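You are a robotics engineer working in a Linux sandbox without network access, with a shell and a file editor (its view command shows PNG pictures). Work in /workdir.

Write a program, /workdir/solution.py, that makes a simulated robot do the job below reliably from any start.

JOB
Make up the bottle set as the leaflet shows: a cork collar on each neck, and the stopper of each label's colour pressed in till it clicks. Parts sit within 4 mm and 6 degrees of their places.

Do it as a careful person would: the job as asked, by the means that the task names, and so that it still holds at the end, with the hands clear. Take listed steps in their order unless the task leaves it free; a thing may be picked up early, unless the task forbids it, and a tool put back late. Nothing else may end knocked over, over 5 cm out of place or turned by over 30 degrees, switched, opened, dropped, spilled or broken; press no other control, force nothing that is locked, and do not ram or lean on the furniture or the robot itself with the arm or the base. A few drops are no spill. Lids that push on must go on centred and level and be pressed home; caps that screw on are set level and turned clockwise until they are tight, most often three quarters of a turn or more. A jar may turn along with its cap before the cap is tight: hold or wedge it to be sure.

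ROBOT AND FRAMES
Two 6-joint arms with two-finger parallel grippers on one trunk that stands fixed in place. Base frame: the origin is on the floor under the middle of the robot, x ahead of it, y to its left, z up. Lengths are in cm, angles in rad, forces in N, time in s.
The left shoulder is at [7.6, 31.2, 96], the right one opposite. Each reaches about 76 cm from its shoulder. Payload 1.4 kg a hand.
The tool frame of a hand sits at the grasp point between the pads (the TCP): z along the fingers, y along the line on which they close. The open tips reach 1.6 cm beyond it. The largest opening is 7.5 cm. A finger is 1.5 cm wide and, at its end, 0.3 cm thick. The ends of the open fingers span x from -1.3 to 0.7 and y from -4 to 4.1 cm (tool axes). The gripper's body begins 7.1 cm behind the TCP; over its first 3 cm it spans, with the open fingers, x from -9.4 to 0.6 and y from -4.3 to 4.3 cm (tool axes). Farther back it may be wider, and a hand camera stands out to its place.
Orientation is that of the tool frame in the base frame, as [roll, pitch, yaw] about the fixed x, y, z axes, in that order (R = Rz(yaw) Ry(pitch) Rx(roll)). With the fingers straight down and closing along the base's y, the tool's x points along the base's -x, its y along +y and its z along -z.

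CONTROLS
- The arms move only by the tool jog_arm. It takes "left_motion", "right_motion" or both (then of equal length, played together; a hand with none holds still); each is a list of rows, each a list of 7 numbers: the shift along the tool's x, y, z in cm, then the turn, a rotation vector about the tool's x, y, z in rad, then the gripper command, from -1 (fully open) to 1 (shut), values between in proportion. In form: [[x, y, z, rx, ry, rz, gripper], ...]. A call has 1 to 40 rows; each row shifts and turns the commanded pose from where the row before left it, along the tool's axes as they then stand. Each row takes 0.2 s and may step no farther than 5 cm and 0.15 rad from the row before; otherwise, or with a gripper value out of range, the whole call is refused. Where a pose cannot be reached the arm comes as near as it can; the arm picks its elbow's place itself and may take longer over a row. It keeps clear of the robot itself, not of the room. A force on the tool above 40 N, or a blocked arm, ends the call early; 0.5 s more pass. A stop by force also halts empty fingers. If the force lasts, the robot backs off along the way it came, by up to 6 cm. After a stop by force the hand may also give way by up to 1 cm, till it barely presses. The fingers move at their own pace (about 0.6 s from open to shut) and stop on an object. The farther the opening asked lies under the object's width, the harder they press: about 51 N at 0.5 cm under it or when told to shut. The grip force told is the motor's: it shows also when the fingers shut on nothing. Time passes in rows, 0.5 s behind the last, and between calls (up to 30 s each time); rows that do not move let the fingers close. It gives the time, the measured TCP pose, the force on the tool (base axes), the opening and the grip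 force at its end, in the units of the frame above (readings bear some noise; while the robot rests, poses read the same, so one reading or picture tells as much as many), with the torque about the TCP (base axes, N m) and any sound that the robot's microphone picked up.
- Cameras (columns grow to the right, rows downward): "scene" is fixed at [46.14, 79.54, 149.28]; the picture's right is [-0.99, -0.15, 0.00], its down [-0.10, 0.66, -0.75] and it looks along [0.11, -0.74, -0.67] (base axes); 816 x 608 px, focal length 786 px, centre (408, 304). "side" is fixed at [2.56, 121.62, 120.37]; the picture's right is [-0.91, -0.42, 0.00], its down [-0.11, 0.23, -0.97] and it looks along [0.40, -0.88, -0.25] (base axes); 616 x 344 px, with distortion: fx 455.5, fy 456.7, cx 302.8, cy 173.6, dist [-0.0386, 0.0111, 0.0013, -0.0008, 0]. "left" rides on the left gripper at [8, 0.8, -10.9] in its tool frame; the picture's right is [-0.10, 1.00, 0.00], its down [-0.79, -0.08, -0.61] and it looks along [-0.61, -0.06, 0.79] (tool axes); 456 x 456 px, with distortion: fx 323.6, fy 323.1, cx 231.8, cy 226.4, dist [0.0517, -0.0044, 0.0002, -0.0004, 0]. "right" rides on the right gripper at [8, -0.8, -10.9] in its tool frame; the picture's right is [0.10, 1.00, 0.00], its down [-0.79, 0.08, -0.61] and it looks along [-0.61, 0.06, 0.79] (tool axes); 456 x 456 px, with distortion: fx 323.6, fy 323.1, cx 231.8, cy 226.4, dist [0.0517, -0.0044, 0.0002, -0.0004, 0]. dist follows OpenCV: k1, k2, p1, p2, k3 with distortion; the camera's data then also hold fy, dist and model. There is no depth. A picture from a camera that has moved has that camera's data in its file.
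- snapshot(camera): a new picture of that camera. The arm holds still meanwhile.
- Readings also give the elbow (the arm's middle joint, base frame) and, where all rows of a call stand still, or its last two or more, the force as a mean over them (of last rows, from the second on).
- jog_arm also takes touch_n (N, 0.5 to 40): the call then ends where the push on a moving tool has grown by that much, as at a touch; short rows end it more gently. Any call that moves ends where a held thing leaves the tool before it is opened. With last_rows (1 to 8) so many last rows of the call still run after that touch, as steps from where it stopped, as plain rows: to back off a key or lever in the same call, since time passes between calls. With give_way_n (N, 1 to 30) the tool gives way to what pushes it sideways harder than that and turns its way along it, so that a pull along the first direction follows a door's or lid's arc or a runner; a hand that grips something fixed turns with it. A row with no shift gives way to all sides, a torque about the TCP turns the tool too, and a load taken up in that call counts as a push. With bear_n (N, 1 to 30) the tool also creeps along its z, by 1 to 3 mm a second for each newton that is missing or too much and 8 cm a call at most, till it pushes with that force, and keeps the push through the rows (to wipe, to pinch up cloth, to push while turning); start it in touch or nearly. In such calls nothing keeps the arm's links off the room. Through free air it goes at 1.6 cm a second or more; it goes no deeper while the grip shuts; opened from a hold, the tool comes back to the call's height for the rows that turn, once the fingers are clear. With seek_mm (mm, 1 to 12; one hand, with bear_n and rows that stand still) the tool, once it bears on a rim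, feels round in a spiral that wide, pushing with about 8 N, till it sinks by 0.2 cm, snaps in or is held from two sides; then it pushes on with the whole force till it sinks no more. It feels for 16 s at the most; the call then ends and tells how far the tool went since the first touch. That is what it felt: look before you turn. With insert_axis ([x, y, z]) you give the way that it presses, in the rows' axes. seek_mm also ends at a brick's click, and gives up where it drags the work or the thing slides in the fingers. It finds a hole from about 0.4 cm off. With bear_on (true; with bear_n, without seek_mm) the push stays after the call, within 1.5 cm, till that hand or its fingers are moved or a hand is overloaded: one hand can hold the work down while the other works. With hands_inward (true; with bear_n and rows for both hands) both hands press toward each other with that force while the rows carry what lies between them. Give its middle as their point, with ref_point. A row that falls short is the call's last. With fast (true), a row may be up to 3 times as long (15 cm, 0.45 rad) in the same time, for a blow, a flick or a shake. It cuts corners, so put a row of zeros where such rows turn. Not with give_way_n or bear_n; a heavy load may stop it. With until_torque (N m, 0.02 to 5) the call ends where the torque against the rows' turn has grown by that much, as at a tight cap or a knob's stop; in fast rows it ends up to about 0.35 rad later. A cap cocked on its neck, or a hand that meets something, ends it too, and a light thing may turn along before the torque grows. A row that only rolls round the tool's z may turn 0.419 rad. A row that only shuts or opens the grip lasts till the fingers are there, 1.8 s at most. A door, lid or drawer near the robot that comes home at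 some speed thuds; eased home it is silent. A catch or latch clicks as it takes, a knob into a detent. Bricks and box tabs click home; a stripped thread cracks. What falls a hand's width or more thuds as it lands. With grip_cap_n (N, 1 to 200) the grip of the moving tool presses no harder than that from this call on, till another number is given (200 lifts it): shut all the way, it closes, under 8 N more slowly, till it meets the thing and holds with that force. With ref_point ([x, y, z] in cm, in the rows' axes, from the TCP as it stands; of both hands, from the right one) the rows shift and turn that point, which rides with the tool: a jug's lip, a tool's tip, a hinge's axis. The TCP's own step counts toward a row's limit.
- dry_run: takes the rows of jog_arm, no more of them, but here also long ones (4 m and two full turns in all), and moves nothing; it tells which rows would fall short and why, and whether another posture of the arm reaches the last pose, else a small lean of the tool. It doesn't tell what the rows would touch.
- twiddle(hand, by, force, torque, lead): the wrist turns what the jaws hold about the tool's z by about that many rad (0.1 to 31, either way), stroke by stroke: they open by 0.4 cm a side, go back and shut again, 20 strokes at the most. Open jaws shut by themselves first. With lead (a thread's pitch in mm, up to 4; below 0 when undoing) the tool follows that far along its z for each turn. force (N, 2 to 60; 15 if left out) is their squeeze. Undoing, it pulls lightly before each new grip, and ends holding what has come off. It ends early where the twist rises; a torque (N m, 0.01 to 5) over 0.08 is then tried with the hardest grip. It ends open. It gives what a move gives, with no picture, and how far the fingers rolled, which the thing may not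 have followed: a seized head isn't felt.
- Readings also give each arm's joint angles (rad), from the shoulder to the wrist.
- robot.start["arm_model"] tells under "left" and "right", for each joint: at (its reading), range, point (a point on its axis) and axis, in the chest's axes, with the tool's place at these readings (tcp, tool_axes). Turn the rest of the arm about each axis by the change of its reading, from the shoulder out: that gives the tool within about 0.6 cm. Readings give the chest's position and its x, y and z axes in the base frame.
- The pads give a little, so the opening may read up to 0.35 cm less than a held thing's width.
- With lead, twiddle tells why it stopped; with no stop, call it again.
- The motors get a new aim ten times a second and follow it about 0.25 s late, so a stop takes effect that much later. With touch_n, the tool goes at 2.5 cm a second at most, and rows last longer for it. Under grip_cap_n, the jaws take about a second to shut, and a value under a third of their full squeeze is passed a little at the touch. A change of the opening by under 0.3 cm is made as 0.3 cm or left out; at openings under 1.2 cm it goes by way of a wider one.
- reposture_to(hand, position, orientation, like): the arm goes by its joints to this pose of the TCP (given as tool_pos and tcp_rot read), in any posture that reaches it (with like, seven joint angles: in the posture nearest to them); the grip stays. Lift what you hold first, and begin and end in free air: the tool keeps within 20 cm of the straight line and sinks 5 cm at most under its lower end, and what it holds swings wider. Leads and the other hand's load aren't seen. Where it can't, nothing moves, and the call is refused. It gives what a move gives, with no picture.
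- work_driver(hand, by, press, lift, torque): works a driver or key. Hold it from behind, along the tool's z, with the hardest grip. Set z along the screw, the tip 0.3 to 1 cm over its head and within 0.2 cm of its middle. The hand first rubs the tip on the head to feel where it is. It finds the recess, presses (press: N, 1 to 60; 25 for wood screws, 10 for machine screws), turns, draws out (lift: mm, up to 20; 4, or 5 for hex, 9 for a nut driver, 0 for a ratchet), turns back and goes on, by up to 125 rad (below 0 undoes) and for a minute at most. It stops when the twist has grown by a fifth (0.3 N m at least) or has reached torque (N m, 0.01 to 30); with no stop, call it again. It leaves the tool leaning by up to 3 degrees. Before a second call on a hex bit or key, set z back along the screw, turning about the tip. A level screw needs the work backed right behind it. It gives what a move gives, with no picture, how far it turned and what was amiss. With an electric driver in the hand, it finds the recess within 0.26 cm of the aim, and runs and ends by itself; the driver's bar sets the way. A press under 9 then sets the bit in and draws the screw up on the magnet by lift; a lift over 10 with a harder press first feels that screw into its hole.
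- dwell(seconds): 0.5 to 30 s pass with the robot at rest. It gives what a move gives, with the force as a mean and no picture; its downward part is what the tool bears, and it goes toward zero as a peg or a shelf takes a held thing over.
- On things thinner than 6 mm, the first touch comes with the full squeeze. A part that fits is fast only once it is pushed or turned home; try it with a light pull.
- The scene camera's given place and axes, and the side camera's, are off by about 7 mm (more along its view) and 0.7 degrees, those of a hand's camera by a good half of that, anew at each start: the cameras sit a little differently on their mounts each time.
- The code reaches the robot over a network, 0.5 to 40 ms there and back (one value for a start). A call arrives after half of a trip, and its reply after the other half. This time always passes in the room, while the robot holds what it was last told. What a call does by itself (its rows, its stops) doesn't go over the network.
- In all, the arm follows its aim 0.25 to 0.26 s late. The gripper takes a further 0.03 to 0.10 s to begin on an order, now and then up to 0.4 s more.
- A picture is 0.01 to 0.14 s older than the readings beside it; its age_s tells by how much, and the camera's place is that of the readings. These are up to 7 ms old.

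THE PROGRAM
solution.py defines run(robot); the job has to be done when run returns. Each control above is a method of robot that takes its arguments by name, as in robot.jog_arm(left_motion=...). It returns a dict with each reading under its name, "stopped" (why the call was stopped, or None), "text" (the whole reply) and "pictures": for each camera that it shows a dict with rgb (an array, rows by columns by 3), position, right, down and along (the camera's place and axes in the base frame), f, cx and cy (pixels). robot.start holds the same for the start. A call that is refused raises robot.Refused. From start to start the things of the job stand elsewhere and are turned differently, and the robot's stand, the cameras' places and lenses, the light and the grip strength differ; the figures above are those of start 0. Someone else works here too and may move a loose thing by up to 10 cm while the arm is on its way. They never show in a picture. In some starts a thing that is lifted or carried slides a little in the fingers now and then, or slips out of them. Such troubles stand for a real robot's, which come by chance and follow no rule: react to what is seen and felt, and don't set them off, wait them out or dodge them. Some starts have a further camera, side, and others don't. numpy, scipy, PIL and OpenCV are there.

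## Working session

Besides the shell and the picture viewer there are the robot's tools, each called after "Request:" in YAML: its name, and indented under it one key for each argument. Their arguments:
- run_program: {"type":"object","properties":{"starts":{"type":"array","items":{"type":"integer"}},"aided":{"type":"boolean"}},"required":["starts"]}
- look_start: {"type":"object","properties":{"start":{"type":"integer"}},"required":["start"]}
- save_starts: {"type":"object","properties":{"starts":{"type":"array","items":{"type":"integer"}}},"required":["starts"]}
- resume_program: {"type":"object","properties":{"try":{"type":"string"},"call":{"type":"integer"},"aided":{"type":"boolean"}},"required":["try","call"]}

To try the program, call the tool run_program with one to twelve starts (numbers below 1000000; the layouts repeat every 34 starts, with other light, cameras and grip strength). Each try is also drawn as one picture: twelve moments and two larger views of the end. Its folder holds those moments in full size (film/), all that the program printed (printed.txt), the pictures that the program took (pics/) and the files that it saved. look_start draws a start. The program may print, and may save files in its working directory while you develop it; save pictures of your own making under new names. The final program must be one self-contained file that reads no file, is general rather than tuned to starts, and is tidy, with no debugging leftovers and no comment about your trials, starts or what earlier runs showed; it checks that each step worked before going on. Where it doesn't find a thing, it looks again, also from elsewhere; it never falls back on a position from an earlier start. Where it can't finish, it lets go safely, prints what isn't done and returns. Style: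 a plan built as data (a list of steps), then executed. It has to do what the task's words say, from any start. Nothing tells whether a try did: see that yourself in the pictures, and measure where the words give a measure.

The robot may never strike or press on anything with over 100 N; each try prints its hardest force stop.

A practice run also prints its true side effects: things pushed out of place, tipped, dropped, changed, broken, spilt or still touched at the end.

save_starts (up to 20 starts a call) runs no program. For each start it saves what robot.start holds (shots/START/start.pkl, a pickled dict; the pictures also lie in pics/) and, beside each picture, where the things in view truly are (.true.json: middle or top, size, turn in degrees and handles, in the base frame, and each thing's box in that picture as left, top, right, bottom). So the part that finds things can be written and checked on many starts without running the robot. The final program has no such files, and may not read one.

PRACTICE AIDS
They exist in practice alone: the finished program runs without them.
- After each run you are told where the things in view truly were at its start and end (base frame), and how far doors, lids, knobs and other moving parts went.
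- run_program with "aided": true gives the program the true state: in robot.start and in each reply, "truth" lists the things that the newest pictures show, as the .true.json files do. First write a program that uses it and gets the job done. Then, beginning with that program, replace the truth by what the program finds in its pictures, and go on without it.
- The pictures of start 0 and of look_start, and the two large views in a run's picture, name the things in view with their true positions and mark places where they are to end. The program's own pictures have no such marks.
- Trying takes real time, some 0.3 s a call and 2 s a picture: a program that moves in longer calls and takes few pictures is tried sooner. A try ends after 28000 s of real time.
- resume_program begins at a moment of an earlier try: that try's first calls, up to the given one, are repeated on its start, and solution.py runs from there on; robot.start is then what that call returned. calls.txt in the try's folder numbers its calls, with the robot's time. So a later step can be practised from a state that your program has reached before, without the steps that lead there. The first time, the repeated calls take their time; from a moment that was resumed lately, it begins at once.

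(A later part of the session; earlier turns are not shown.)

Request:
run_program:
  starts: [53,54,55,58,59,62,64,66,67,69]
  aided: true

```text
start 53: the program ran to its end; ended at 787 s after 559 calls; force stops 0; side effects: none; picture: runs/032_start53/film.png
truly, at the start (base frame, cm): bottle stand middle [48.9, 5.3, 75.5], turned -89.0 degrees; green trial bottle middle [60.1, 2.3, 79.6], turned -86.0 degrees; cork neck collar middle [47.1, -29.7, 74.6], turned 145.0 degrees; brown trial bottle middle [62.4, 12.2, 79.6], turned 176.0 degrees; cork neck collar middle [30.4, -37.0, 74.6], turned 2.0 degrees; blue trial bottle middle [39.5, 39.9, 79.6], turned -57.0 degrees; cork neck collar middle [41.1, -42.2, 74.6], turned 149.0 degrees; clear trial bottle middle [38.4, 22.9, 79.6], turned 111.0 degrees; cork neck collar middle [67.4, -22.6, 74.6], turned 179.0 degrees; red trial stopper middle [58.9, -5.2, 75.7], turned 73.0 degrees; black trial stopper middle [35.0, 8.9, 75.7], turned 101.0 degrees; white trial stopper middle [31.6, -11.8, 75.7], turned 179.0 degrees; yellow trial stopper middle [37.1, 2.4, 75.7], turned 97.0 degrees; stopper holder middle [45.0, -18.5, 75.2], turned -90.0 degrees
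truly, at the end (base frame, cm): bottle stand middle [49.0, 5.3, 75.5], turned -89.0 degrees; green trial bottle middle [48.9, 16.7, 80.4], turned -45.0 degrees; cork neck collar middle [49.0, 9.0, 83.2], turned -175.0 degrees; brown trial bottle middle [49.0, 9.1, 80.4], turned 176.0 degrees; cork neck collar middle [49.0, 1.7, 83.2], turned 49.0 degrees; blue trial bottle middle [49.0, 1.6, 80.4], turned -126.0 degrees; cork neck collar middle [49.1, -6.1, 83.2], turned -170.0 degrees; clear trial bottle middle [49.0, -6.2, 80.4], turned 83.0 degrees; cork neck collar middle [49.0, 16.8, 83.2], turned -140.0 degrees; red trial stopper middle [48.9, 16.7, 85.8], turned 54.0 degrees; black trial stopper middle [49.0, 9.1, 85.8], turned 102.0 degrees; white trial stopper middle [49.0, 1.6, 85.8], turned -150.0 degrees; yellow trial stopper middle [49.0, -6.2, 85.8], turned 77.0 degrees; stopper holder middle [45.0, -18.5, 75.2], turned -90.0 degrees
234 the cork collar slipped from the right hand
253 the cork collar is not to be seen
357 the cork collar slipped from the right hand
436 the yellow stopper slipped from the right hand
535 the white stopper slipped from the left hand
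617 the black stopper slipped from the left hand
end t=787 looks=114 cpu=138

start 54: the program ran to its end; ended at 564 s after 423 calls; force stops 0; side effects: none; picture: runs/032_start54/film.png
truly, at the start (base frame, cm): bottle stand middle [54.2, 13.4, 75.5], turned 118.0 degrees; green trial bottle middle [31.8, 24.8, 79.6], turned 101.0 degrees; cork neck collar middle [33.9, -22.2, 74.6], turned 158.0 degrees; brown trial bottle middle [63.5, 35.0, 79.6], turned 126.0 degrees; cork neck collar middle [31.9, -30.8, 74.6], turned -173.0 degrees; blue trial bottle middle [39.5, 24.8, 79.6], turned 85.0 degrees; cork neck collar middle [55.5, -17.7, 74.6], turned -21.0 degrees; clear trial bottle middle [57.3, 46.9, 79.6], turned -5.0 degrees; cork neck collar middle [54.1, -30.8, 74.6], turned 25.0 degrees; red trial stopper middle [31.8, 1.6, 75.7], turned 2.0 degrees; black trial stopper middle [41.2, -16.4, 75.7], turned 74.0 degrees; white trial stopper middle [48.9, -19.9, 75.7], turned 137.0 degrees; yellow trial stopper middle [35.6, 12.5, 75.7], turned -73.0 degrees; stopper holder middle [45.0, -8.5, 75.2], turned -90.0 degrees
truly, at the end (base frame, cm): bottle stand middle [54.3, 13.3, 75.5], turned 118.0 degrees; green trial bottle middle [59.6, 3.3, 80.4], turned 140.0 degrees; cork neck collar middle [52.5, 16.6, 83.2], turned -153.0 degrees; brown trial bottle middle [56.1, 9.9, 80.4], turned 94.0 degrees; cork neck collar middle [59.7, 3.2, 83.2], turned -135.0 degrees; blue trial bottle middle [52.5, 16.7, 80.4], turned 64.0 degrees; cork neck collar middle [48.9, 23.4, 83.2], turned 27.0 degrees; clear trial bottle middle [48.8, 23.4, 80.4], turned -55.0 degrees; cork neck collar middle [56.2, 10.0, 83.2], turned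 63.0 degrees; red trial stopper middle [59.6, 3.3, 85.8], turned 41.0 degrees; black trial stopper middle [56.1, 9.9, 85.8], turned 103.0 degrees; white trial stopper middle [52.5, 16.7, 85.8], turned 176.0 degrees; yellow trial stopper middle [48.8, 23.4, 85.8], turned -55.0 degrees; stopper holder middle [45.0, -8.5, 75.2], turned -90.0 degrees
end t=564 looks=86 cpu=72

start 55: the program ran to its end; ended at 680 s after 491 calls; force stops 0; side effects: none; picture: runs/032_start55/film.png
truly, at the start (base frame, cm): bottle stand middle [50.6, 10.8, 75.5], turned -177.0 degrees; green trial bottle middle [44.8, 32.7, 79.6], turned -138.0 degrees; cork neck collar middle [40.0, -7.7, 74.6], turned 48.0 degrees; brown trial bottle middle [62.3, 22.5, 79.6], turned -70.0 degrees; cork neck collar middle [53.1, -43.0, 74.6], turned 158.0 degrees; blue trial bottle middle [55.6, -9.0, 79.6], turned 45.0 degrees; cork neck collar middle [64.9, -6.0, 74.6], turned -105.0 degrees; clear trial bottle middle [36.0, 26.9, 79.6], turned -56.0 degrees; cork neck collar middle [50.4, -35.5, 74.6], turned 17.0 degrees; red trial stopper middle [47.5, -16.1, 75.7], turned -94.0 degrees; black trial stopper middle [39.6, -15.2, 75.7], turned 36.0 degrees; white trial stopper middle [37.9, -37.7, 75.7], turned 26.0 degrees; yellow trial stopper middle [55.1, -0.5, 75.7], turned 62.0 degrees; stopper holder middle [50.0, -28.5, 75.2], turned -90.0 degrees
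truly, at the end (base frame, cm): bottle stand middle [50.6, 10.8, 75.5], turned -177.0 degrees; green trial bottle middle [61.9, 11.4, 80.4], turned -154.0 degrees; cork neck collar middle [54.3, 11.0, 83.2], turned 82.0 degrees; brown trial bottle middle [54.4, 10.9, 80.4], turned -77.0 degrees; cork neck collar middle [39.2, 10.1, 83.2], turned -128.0 degrees; blue trial bottle middle [46.9, 10.6, 80.4], turned 67.0 degrees; cork neck collar middle [62.0, 11.4, 83.2], turned -82.0 degrees; clear trial bottle middle [39.3, 10.2, 80.4], turned -75.0 degrees; cork neck collar middle [46.8, 10.7, 83.2], turned 130.0 degrees; red trial stopper middle [61.9, 11.4, 85.8], turned -61.0 degrees; black trial stopper middle [54.4, 10.9, 85.8], turned -44.0 degrees; white trial stopper middle [46.9, 10.6, 85.8], turned 88.0 degrees; yellow trial stopper middle [39.3, 10.2, 85.8], turned 55.0 degrees; stopper holder middle [50.0, -28.5, 75.2], turned -90.0 degrees
180 the clear bottle slipped from the left hand
502 the black stopper is not to be seen
582 the white stopper slipped from the right hand
end t=680 looks=99 cpu=95

start 58: the program ran to its end; ended at 883 s after 579 calls; force stops 0; side effects: none; picture: runs/032_start58/film.png
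truly, at the start (base frame, cm): bottle stand middle [43.1, 22.6, 75.5], turned -92.0 degrees; green trial bottle middle [27.8, 26.4, 79.6], turned 50.0 degrees; cork neck collar middle [28.0, -13.6, 74.6], turned 30.0 degrees; brown trial bottle middle [59.3, 16.9, 79.6], turned -82.0 degrees; cork neck collar middle [45.9, -16.7, 74.6], turned 110.0 degrees; blue trial bottle middle [53.8, 23.7, 79.6], turned 154.0 degrees; cork neck collar middle [29.2, 4.5, 74.6], turned 2.0 degrees; clear trial bottle middle [39.1, 44.4, 79.6], turned -132.0 degrees; cork neck collar middle [58.1, 3.1, 74.6], turned -163.0 degrees; red trial stopper middle [38.3, -30.6, 75.7], turned 119.0 degrees; black trial stopper middle [29.5, -21.5, 75.7], turned -171.0 degrees; white trial stopper middle [53.0, -14.4, 75.7], turned -16.0 degrees; yellow trial stopper middle [50.4, 2.9, 75.7], turned 0.0 degrees; stopper holder middle [40.0, -3.5, 75.2], turned -90.0 degrees
truly, at the end (base frame, cm): bottle stand middle [43.1, 22.6, 75.5], turned -92.0 degrees; green trial bottle middle [43.6, 34.0, 80.4], turned 68.0 degrees; cork neck collar middle [43.1, 18.8, 83.2], turned 90.0 degrees; brown trial bottle middle [43.3, 26.3, 80.4], turned -75.0 degrees; cork neck collar middle [42.5, 11.2, 83.2], turned 138.0 degrees; blue trial bottle middle [43.0, 18.8, 80.4], turned 149.0 degrees; cork neck collar middle [43.8, 34.0, 83.2], turned 69.0 degrees; clear trial bottle middle [42.6, 11.2, 80.4], turned -114.0 degrees; cork neck collar middle [43.3, 26.3, 83.2], turned -144.0 degrees; red trial stopper middle [43.6, 34.0, 85.8], turned -144.0 degrees; black trial stopper middle [43.3, 26.3, 85.8], turned -103.0 degrees; white trial stopper middle [43.0, 18.8, 85.8], turned 22.0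 degrees; yellow trial stopper middle [42.6, 11.2, 85.8], turned 58.0 degrees
59 the clear bottle slipped from the left hand
71 no hand has a way for the clear bottle
134 the green bottle slipped from the left hand
205 the brown bottle slipped from the left hand
259 no hand has a way for the clear bottle
280 no hand has a way for the clear bottle
300 no hand has a way for the clear bottle
413 the cork collar slipped from the left hand
460 no hand has a way for the clear bottle
481 no hand has a way for the clear bottle
503 no hand has a way for the clear bottle
641 the black stopper slipped from the left hand
end t=883 looks=114 cpu=233

start 59: the program ran to its end; ended at 940 s after 626 calls; force stops 0; side effects: none; picture: runs/032_start59/film.png
truly, at the start (base frame, cm): bottle stand middle [47.8, 17.6, 75.5], turned 96.0 degrees; green trial bottle middle [59.3, 41.6, 79.6], turned 36.0 degrees; cork neck collar middle [33.4, 1.5, 74.6], turned 147.0 degrees; brown trial bottle middle [58.8, 21.0, 79.6], turned -154.0 degrees; cork neck collar middle [60.7, -18.0, 74.6], turned 168.0 degrees; blue trial bottle middle [31.6, 20.7, 79.6], turned 7.0 degrees; cork neck collar middle [57.5, 3.5, 74.6], turned -15.0 degrees; clear trial bottle middle [31.9, 37.8, 79.6], turned 153.0 degrees; cork neck collar middle [54.9, -28.6, 74.6], turned -94.0 degrees; red trial stopper middle [44.4, -19.0, 75.7], turned -152.0 degrees; black trial stopper middle [42.1, -31.8, 75.7], turned 128.0 degrees; white trial stopper middle [67.0, -26.1, 75.7], turned -101.0 degrees; yellow trial stopper middle [36.2, 13.4, 75.7], turned -105.0 degrees; stopper holder middle [45.0, -8.5, 75.2], turned -90.0 degrees
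truly, at the end (base frame, cm): bottle stand middle [47.8, 17.6, 75.5], turned 96.0 degrees; green trial bottle middle [48.9, 6.3, 80.4], turned 0.0 degrees; cork neck collar middle [47.3, 21.3, 83.2], turned -179.0 degrees; brown trial bottle middle [48.2, 13.8, 80.4], turned 161.0 degrees; cork neck collar middle [48.2, 13.9, 83.2], turned -156.0 degrees; blue trial bottle middle [47.3, 21.4, 80.4], turned 42.0 degrees; cork neck collar middle [46.7, 29.0, 83.2], turned -29.0 degrees; clear trial bottle middle [46.6, 29.0, 80.4], turned -98.0 degrees; cork neck collar middle [48.9, 6.4, 83.2], turned -59.0 degrees; red trial stopper middle [48.9, 6.3, 85.8], turned -136.0 degrees; black trial stopper middle [48.2, 13.8, 85.8], turned -167.0 degrees; white trial stopper middle [47.3, 21.4, 85.8], turned -46.0 degrees; yellow trial stopper middle [46.6, 29.0, 85.8], turned -69.0 degrees; stopper holder middle [45.0, -8.5, 75.2], turned -90.0 degrees
59 the green bottle slipped from the left hand
115 the brown bottle slipped from the left hand
204 the clear bottle slipped from the left hand
213 no hand has a way for the clear bottle
229 no hand has a way for the clear bottle
246 no hand has a way for the clear bottle
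261 no hand has a way for the clear bottle
392 no hand has a way for the clear bottle
408 no hand has a way for the clear bottle
425 no hand has a way for the clear bottle
458 the red stopper slipped from the right hand
534 the black stopper slipped from the right hand
875 the yellow stopper slipped from the left hand
end t=940 looks=128 cpu=224

start 62: the program ran to its end; ended at 631 s after 485 calls; force stops 0; side effects: none; picture: runs/032_start62/film.png
truly, at the start (base frame, cm): bottle stand middle [38.1, 1.3, 75.5], turned -104.0 degrees; green trial bottle middle [50.9, 2.1, 79.6], turned -102.0 degrees; cork neck collar middle [35.5, -31.7, 74.6], turned -41.0 degrees; brown trial bottle middle [35.3, 22.6, 79.6], turned 20.0 degrees; cork neck collar middle [47.5, -47.9, 74.6], turned -80.0 degrees; blue trial bottle middle [52.1, 22.6, 79.6], turned 90.0 degrees; cork neck collar middle [35.1, -41.6, 74.6], turned -15.0 degrees; clear trial bottle middle [44.4, 34.2, 79.6], turned 168.0 degrees; cork neck collar middle [61.8, -14.7, 74.6], turned 98.0 degrees; red trial stopper middle [57.3, -41.3, 75.7], turned 14.0 degrees; black trial stopper middle [53.3, -9.9, 75.7], turned 141.0 degrees; white trial stopper middle [29.5, -18.9, 75.7], turned 140.0 degrees; yellow trial stopper middle [46.1, -31.1, 75.7], turned -77.0 degrees; stopper holder middle [45.0, -23.5, 75.2], turned -90.0 degrees
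truly, at the end (base frame, cm): bottle stand middle [38.1, 1.3, 75.5], turned -104.0 degrees; green trial bottle middle [40.9, 12.3, 80.4], turned -76.0 degrees; cork neck collar middle [38.9, 5.0, 83.2], turned 6.0 degrees; brown trial bottle middle [38.9, 5.0, 80.4], turned 26.0 degrees; cork neck collar middle [35.4, -9.7, 83.2], turned -35.0 degrees; blue trial bottle middle [37.2, -2.4, 80.4], turned 19.0 degrees; cork neck collar middle [37.2, -2.3, 83.2], turned 52.0 degrees; clear trial bottle middle [35.4, -9.8, 80.4], turned 114.0 degrees; cork neck collar middle [41.0, 12.2, 83.2], turned 134.0 degrees; red trial stopper middle [40.9, 12.3, 85.8], turned 81.0 degrees; black trial stopper middle [38.9, 5.0, 85.8], turned 166.0 degrees; white trial stopper middle [37.2, -2.4, 85.8], turned 155.0 degrees; yellow trial stopper middle [35.4, -9.8, 85.8], turned -40.0 degrees; stopper holder middle [45.0, -23.5, 75.2], turned -90.0 degrees
168 the green bottle slipped from the left hand
240 the cork collar slipped from the right hand
258 the cork collar is not where it was
568 the red stopper slipped from the right hand
end t=631 looks=96 cpu=75

start 64: the program ran to its end; ended at 2619 s after 1005 calls; force stops 0; side effects: none; picture: runs/032_start64/film.png
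truly, at the start (base frame, cm): bottle stand middle [32.8, 4.2, 75.5], turned -8.0 degrees; green trial bottle middle [41.3, -11.9, 79.6], turned -4.0 degrees; cork neck collar middle [30.5, -55.6, 74.6], turned 129.0 degrees; brown trial bottle middle [26.4, 25.3, 79.6], turned -85.0 degrees; cork neck collar middle [41.9, -31.3, 74.6], turned 19.0 degrees; blue trial bottle middle [45.0, 29.4, 79.6], turned 122.0 degrees; cork neck collar middle [31.3, -21.3, 74.6], turned -74.0 degrees; clear trial bottle middle [21.9, -11.7, 79.6], turned 161.0 degrees; cork neck collar middle [46.1, -48.3, 74.6], turned 169.0 degrees; red trial stopper middle [54.6, -56.0, 75.7], turned 114.0 degrees; black trial stopper middle [23.8, -49.3, 75.7], turned -107.0 degrees; white trial stopper middle [20.4, -22.3, 75.7], turned 118.0 degrees; yellow trial stopper middle [44.6, -22.5, 75.7], turned -139.0 degrees; stopper holder middle [35.0, -38.5, 75.2], turned -90.0 degrees; leaflet middle [68.5, -20.8, 87.3], turned -86.0 degrees
truly, at the end (base frame, cm): bottle stand middle [32.9, 4.4, 75.5], turned -7.0 degrees; green trial bottle middle [29.1, 4.9, 80.4], turned 23.0 degrees; cork neck collar middle [30.5, -55.6, 74.6], turned 129.0 degrees; brown trial bottle middle [50.9, -1.6, 76.1], turned -39.0 degrees; cork neck collar middle [41.9, -31.3, 74.6], turned 19.0 degrees; blue trial bottle middle [45.0, 29.4, 79.6], turned 122.0 degrees; cork neck collar middle [31.3, -21.3, 74.6], turned -74.0 degrees; clear trial bottle middle [21.9, -11.7, 79.6], turned 161.0 degrees; cork neck collar middle [46.1, -48.3, 74.6], turned 169.0 degrees; red trial stopper middle [54.6, -56.0, 75.7], turned 114.0 degrees; black trial stopper middle [23.8, -49.3, 75.7], turned -107.0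 degrees; white trial stopper middle [20.4, -22.3, 75.7], turned 118.0 degrees; yellow trial stopper middle [44.6, -22.5, 75.7], turned -139.0 degrees; stopper holder middle [35.0, -38.5, 75.2], turned -90.0 degrees
592 the brown bottle slipped from the right hand
754 the brown bottle is not to be seen
1576 the hand did not get down to the brown bottle
2620 stand the brown bottle in its hole
2620 stand the blue bottle in its hole
2620 stand the clear bottle in its hole
2620 put a collar on the green bottle
2620 put a collar on the brown bottle
2620 put a collar on the blue bottle
2620 put a collar on the clear bottle
2620 press the red stopper into the green bottle
2620 press the black stopper into the brown bottle
2620 press the white stopper into the blue bottle
2620 press the yellow stopper into the clear bottle
end t=2620 looks=222 cpu=1279

start 66: the program ran to its end; ended at 652 s after 492 calls; force stops 0; side effects: none; picture: runs/032_start66/film.png
truly, at the start (base frame, cm): bottle stand middle [52.4, 39.5, 75.5], turned 90.0 degrees; green trial bottle middle [40.3, 42.2, 79.6], turned -104.0 degrees; cork neck collar middle [30.0, 12.5, 74.6], turned -80.0 degrees; brown trial bottle middle [41.7, 29.8, 79.6], turned 80.0 degrees; cork neck collar middle [37.9, -27.9, 74.6], turned 30.0 degrees; blue trial bottle middle [41.1, 50.7, 79.6], turned 19.0 degrees; cork neck collar middle [29.6, -27.3, 74.6], turned -159.0 degrees; clear trial bottle middle [29.6, 22.0, 79.6], turned -115.0 degrees; cork neck collar middle [38.7, -16.5, 74.6], turned -53.0 degrees; red trial stopper middle [38.7, 7.7, 75.7], turned 60.0 degrees; black trial stopper middle [46.7, 18.6, 75.7], turned -82.0 degrees; white trial stopper middle [47.6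, 4.5, 75.7], turned -125.0 degrees; yellow trial stopper middle [62.3, 5.4, 75.7], turned 4.0 degrees; stopper holder middle [40.0, -3.5, 75.2], turned -90.0 degrees
truly, at the end (base frame, cm): bottle stand middle [52.4, 39.5, 75.5], turned 90.0 degrees; green trial bottle middle [52.3, 28.2, 80.4], turned -124.0 degrees; cork neck collar middle [52.6, 51.0, 83.2], turned 10.0 degrees; brown trial bottle middle [52.4, 35.7, 80.4], turned 89.0 degrees; cork neck collar middle [52.4, 28.2, 83.2], turned 90.0 degrees; blue trial bottle middle [52.4, 43.3, 80.4], turned -11.0 degrees; cork neck collar middle [52.5, 35.7, 83.2], turned -79.0 degrees; clear trial bottle middle [52.6, 50.9, 80.4], turned -29.0 degrees; cork neck collar middle [52.5, 43.3, 83.2], turned 17.0 degrees; red trial stopper middle [52.3, 28.2, 85.8], turned 90.0 degrees; black trial stopper middle [52.4, 35.7, 85.8], turned -63.0 degrees; white trial stopper middle [52.4, 43.3, 85.8], turned -76.0 degrees; yellow trial stopper middle [52.6, 50.9, 85.8], turned 44.0 degrees
64 the clear bottle slipped from the left hand
162 the brown bottle slipped from the left hand
303 the cork collar slipped from the left hand
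462 the yellow stopper slipped from the left hand
end t=652 looks=100 cpu=89

start 67: the program ran to its end; ended at 1140 s after 698 calls; force stops 0; side effects: none; picture: runs/032_start67/film.png
truly, at the start (base frame, cm): bottle stand middle [49.2, 12.4, 75.5], turned -85.0 degrees; green trial bottle middle [60.9, 16.4, 79.6], turned 108.0 degrees; cork neck collar middle [47.2, -25.9, 74.6], turned 177.0 degrees; brown trial bottle middle [36.6, 22.6, 79.6], turned 106.0 degrees; cork neck collar middle [31.4, -29.6, 74.6], turned -85.0 degrees; blue trial bottle middle [38.5, 30.4, 79.6], turned -87.0 degrees; cork neck collar middle [36.7, -19.4, 74.6], turned -143.0 degrees; clear trial bottle middle [45.1, 52.5, 79.6], turned 102.0 degrees; cork neck collar middle [27.5, -2.2, 74.6], turned -81.0 degrees; red trial stopper middle [40.4, 5.5, 75.7], turned -160.0 degrees; black trial stopper middle [31.1, 6.1, 75.7], turned 117.0 degrees; white trial stopper middle [37.7, 15.9, 75.7], turned -22.0 degrees; yellow trial stopper middle [61.5, 8.5, 75.7], turned -70.0 degrees; stopper holder middle [45.0, -8.5, 75.2], turned -90.0 degrees
truly, at the end (base frame, cm): bottle stand middle [49.2, 12.4, 75.5], turned -85.0 degrees; green trial bottle middle [48.2, 23.7, 80.4], turned 123.0 degrees; cork neck collar middle [49.5, 8.7, 83.2], turned -147.0 degrees; brown trial bottle middle [48.8, 16.2, 80.4], turned 122.0 degrees; cork neck collar middle [50.3, 1.1, 83.2], turned -99.0 degrees; blue trial bottle middle [49.5, 8.6, 80.4], turned -71.0 degrees; cork neck collar middle [48.9, 16.2, 83.2], turned -108.0 degrees; clear trial bottle middle [50.3, 1.0, 80.4], turned 35.0 degrees; cork neck collar middle [48.3, 23.7, 83.2],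 turned -16.0 degrees; red trial stopper middle [48.2, 23.7, 85.8], turned -124.0 degrees; black trial stopper middle [48.8, 16.2, 85.8], turned 152.0 degrees; white trial stopper middle [43.5, 14.0, 75.7], turned 163.0 degrees; yellow trial stopper middle [50.3, 1.0, 85.8], turned -35.0 degrees; stopper holder middle [45.0, -8.5, 75.2], turned -90.0 degrees
240 the green bottle slipped from the left hand
529 the white stopper slipped from the left hand
689 the white stopper is nowhere to be seen
713 the white stopper is not where it was
975 the white stopper is nowhere to be seen
1119 the white stopper is nowhere to be seen
1140 press the white stopper into the blue bottle
end t=1140 looks=148 cpu=423

start 69: the program ran to its end; ended at 949 s after 636 calls; force stops 0; side effects: none; picture: runs/032_start69/film.png
truly, at the start (base frame, cm): bottle stand middle [33.8, 9.8, 75.5], turned 18.0 degrees; green trial bottle middle [33.9, 25.6, 79.6], turned 107.0 degrees; cork neck collar middle [21.9, -7.6, 74.6], turned -136.0 degrees; brown trial bottle middle [38.6, -13.6, 79.6], turned 17.0 degrees; cork neck collar middle [50.9, -12.5, 74.6], turned 45.0 degrees; blue trial bottle middle [46.7, 23.5, 79.6], turned 109.0 degrees; cork neck collar middle [37.1, -43.6, 74.6], turned 96.0 degrees; clear trial bottle middle [27.2, 42.6, 79.6], turned 18.0 degrees; cork neck collar middle [46.1, -34.2, 74.6], turned 34.0 degrees; red trial stopper middle [55.2, -33.1, 75.7], turned 61.0 degrees; black trial stopper middle [28.7, -47.9, 75.7], turned 172.0 degrees; white trial stopper middle [32.7, -34.9, 75.7], turned 121.0 degrees; yellow trial stopper middle [54.2, -5.6, 75.7], turned -49.0 degrees; stopper holder middle [35.0, -23.5, 75.2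], turned -90.0 degrees
truly, at the end (base frame, cm): bottle stand middle [33.8, 9.9, 75.5], turned 18.0 degrees; green trial bottle middle [22.9, 6.2, 80.4], turned -136.0 degrees; cork neck collar middle [44.6, 13.6, 83.2], turned -97.0 degrees; brown trial bottle middle [30.1, 8.7, 80.4], turned 35.0 degrees; cork neck collar middle [37.3, 11.1, 83.2], turned 74.0 degrees; blue trial bottle middle [37.4, 11.2, 80.4], turned 128.0 degrees; cork neck collar middle [22.9, 6.3, 83.2], turned 145.0 degrees; clear trial bottle middle [44.7, 13.6, 80.4], turned -73.0 degrees; cork neck collar middle [30.1, 8.6, 83.2], turned 92.0 degrees; red trial stopper middle [22.9, 6.2, 85.8], turned 79.0 degrees; black trial stopper middle [30.1, 8.7, 85.8], turned -69.0 degrees; white trial stopper middle [37.4, 11.2, 85.8], turned 170.0 degrees; yellow trial stopper middle [44.7, 13.6, 85.8], turned -21.0 degrees; stopper holder middle [35.0, -23.5, 75.2], turned -90.0 degrees
273 the blue bottle slipped from the left hand
379 the green bottle slipped from the left hand
748 the white stopper slipped from the right hand
884 the red stopper slipped from the right hand
end t=949 looks=128 cpu=221
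```

```bash
cd /workdir && ls && wc -l src/*.py && ls runs 2>/dev/null | tail -30
```

```text
__pycache__
build.sh
exp
pics
runs
shots
solution.py
src
start0
tmp
   149 src/1_geometry.py
   189 src/2_shapes.py
   154 src/3_belief.py
   268 src/4_tracking.py
   151 src/5_finding.py
   243 src/6_arm.py
   253 src/7_planning.py
   169 src/8_scene.py
   481 src/9_job.py
  2057 total
028_start68
028_start71
028_start74
028_start75
028_start85
028_start91
028_start94
028_start96
028_start97
028_start98
029_start91
030_start94
031_start128
031_start40
031_start41
031_start51
031_start52
031_start57
031_start63
031_start65
032_start53
032_start54
032_start55
032_start58
032_start59
032_start62
032_start64
032_start66
032_start67
032_start69
```

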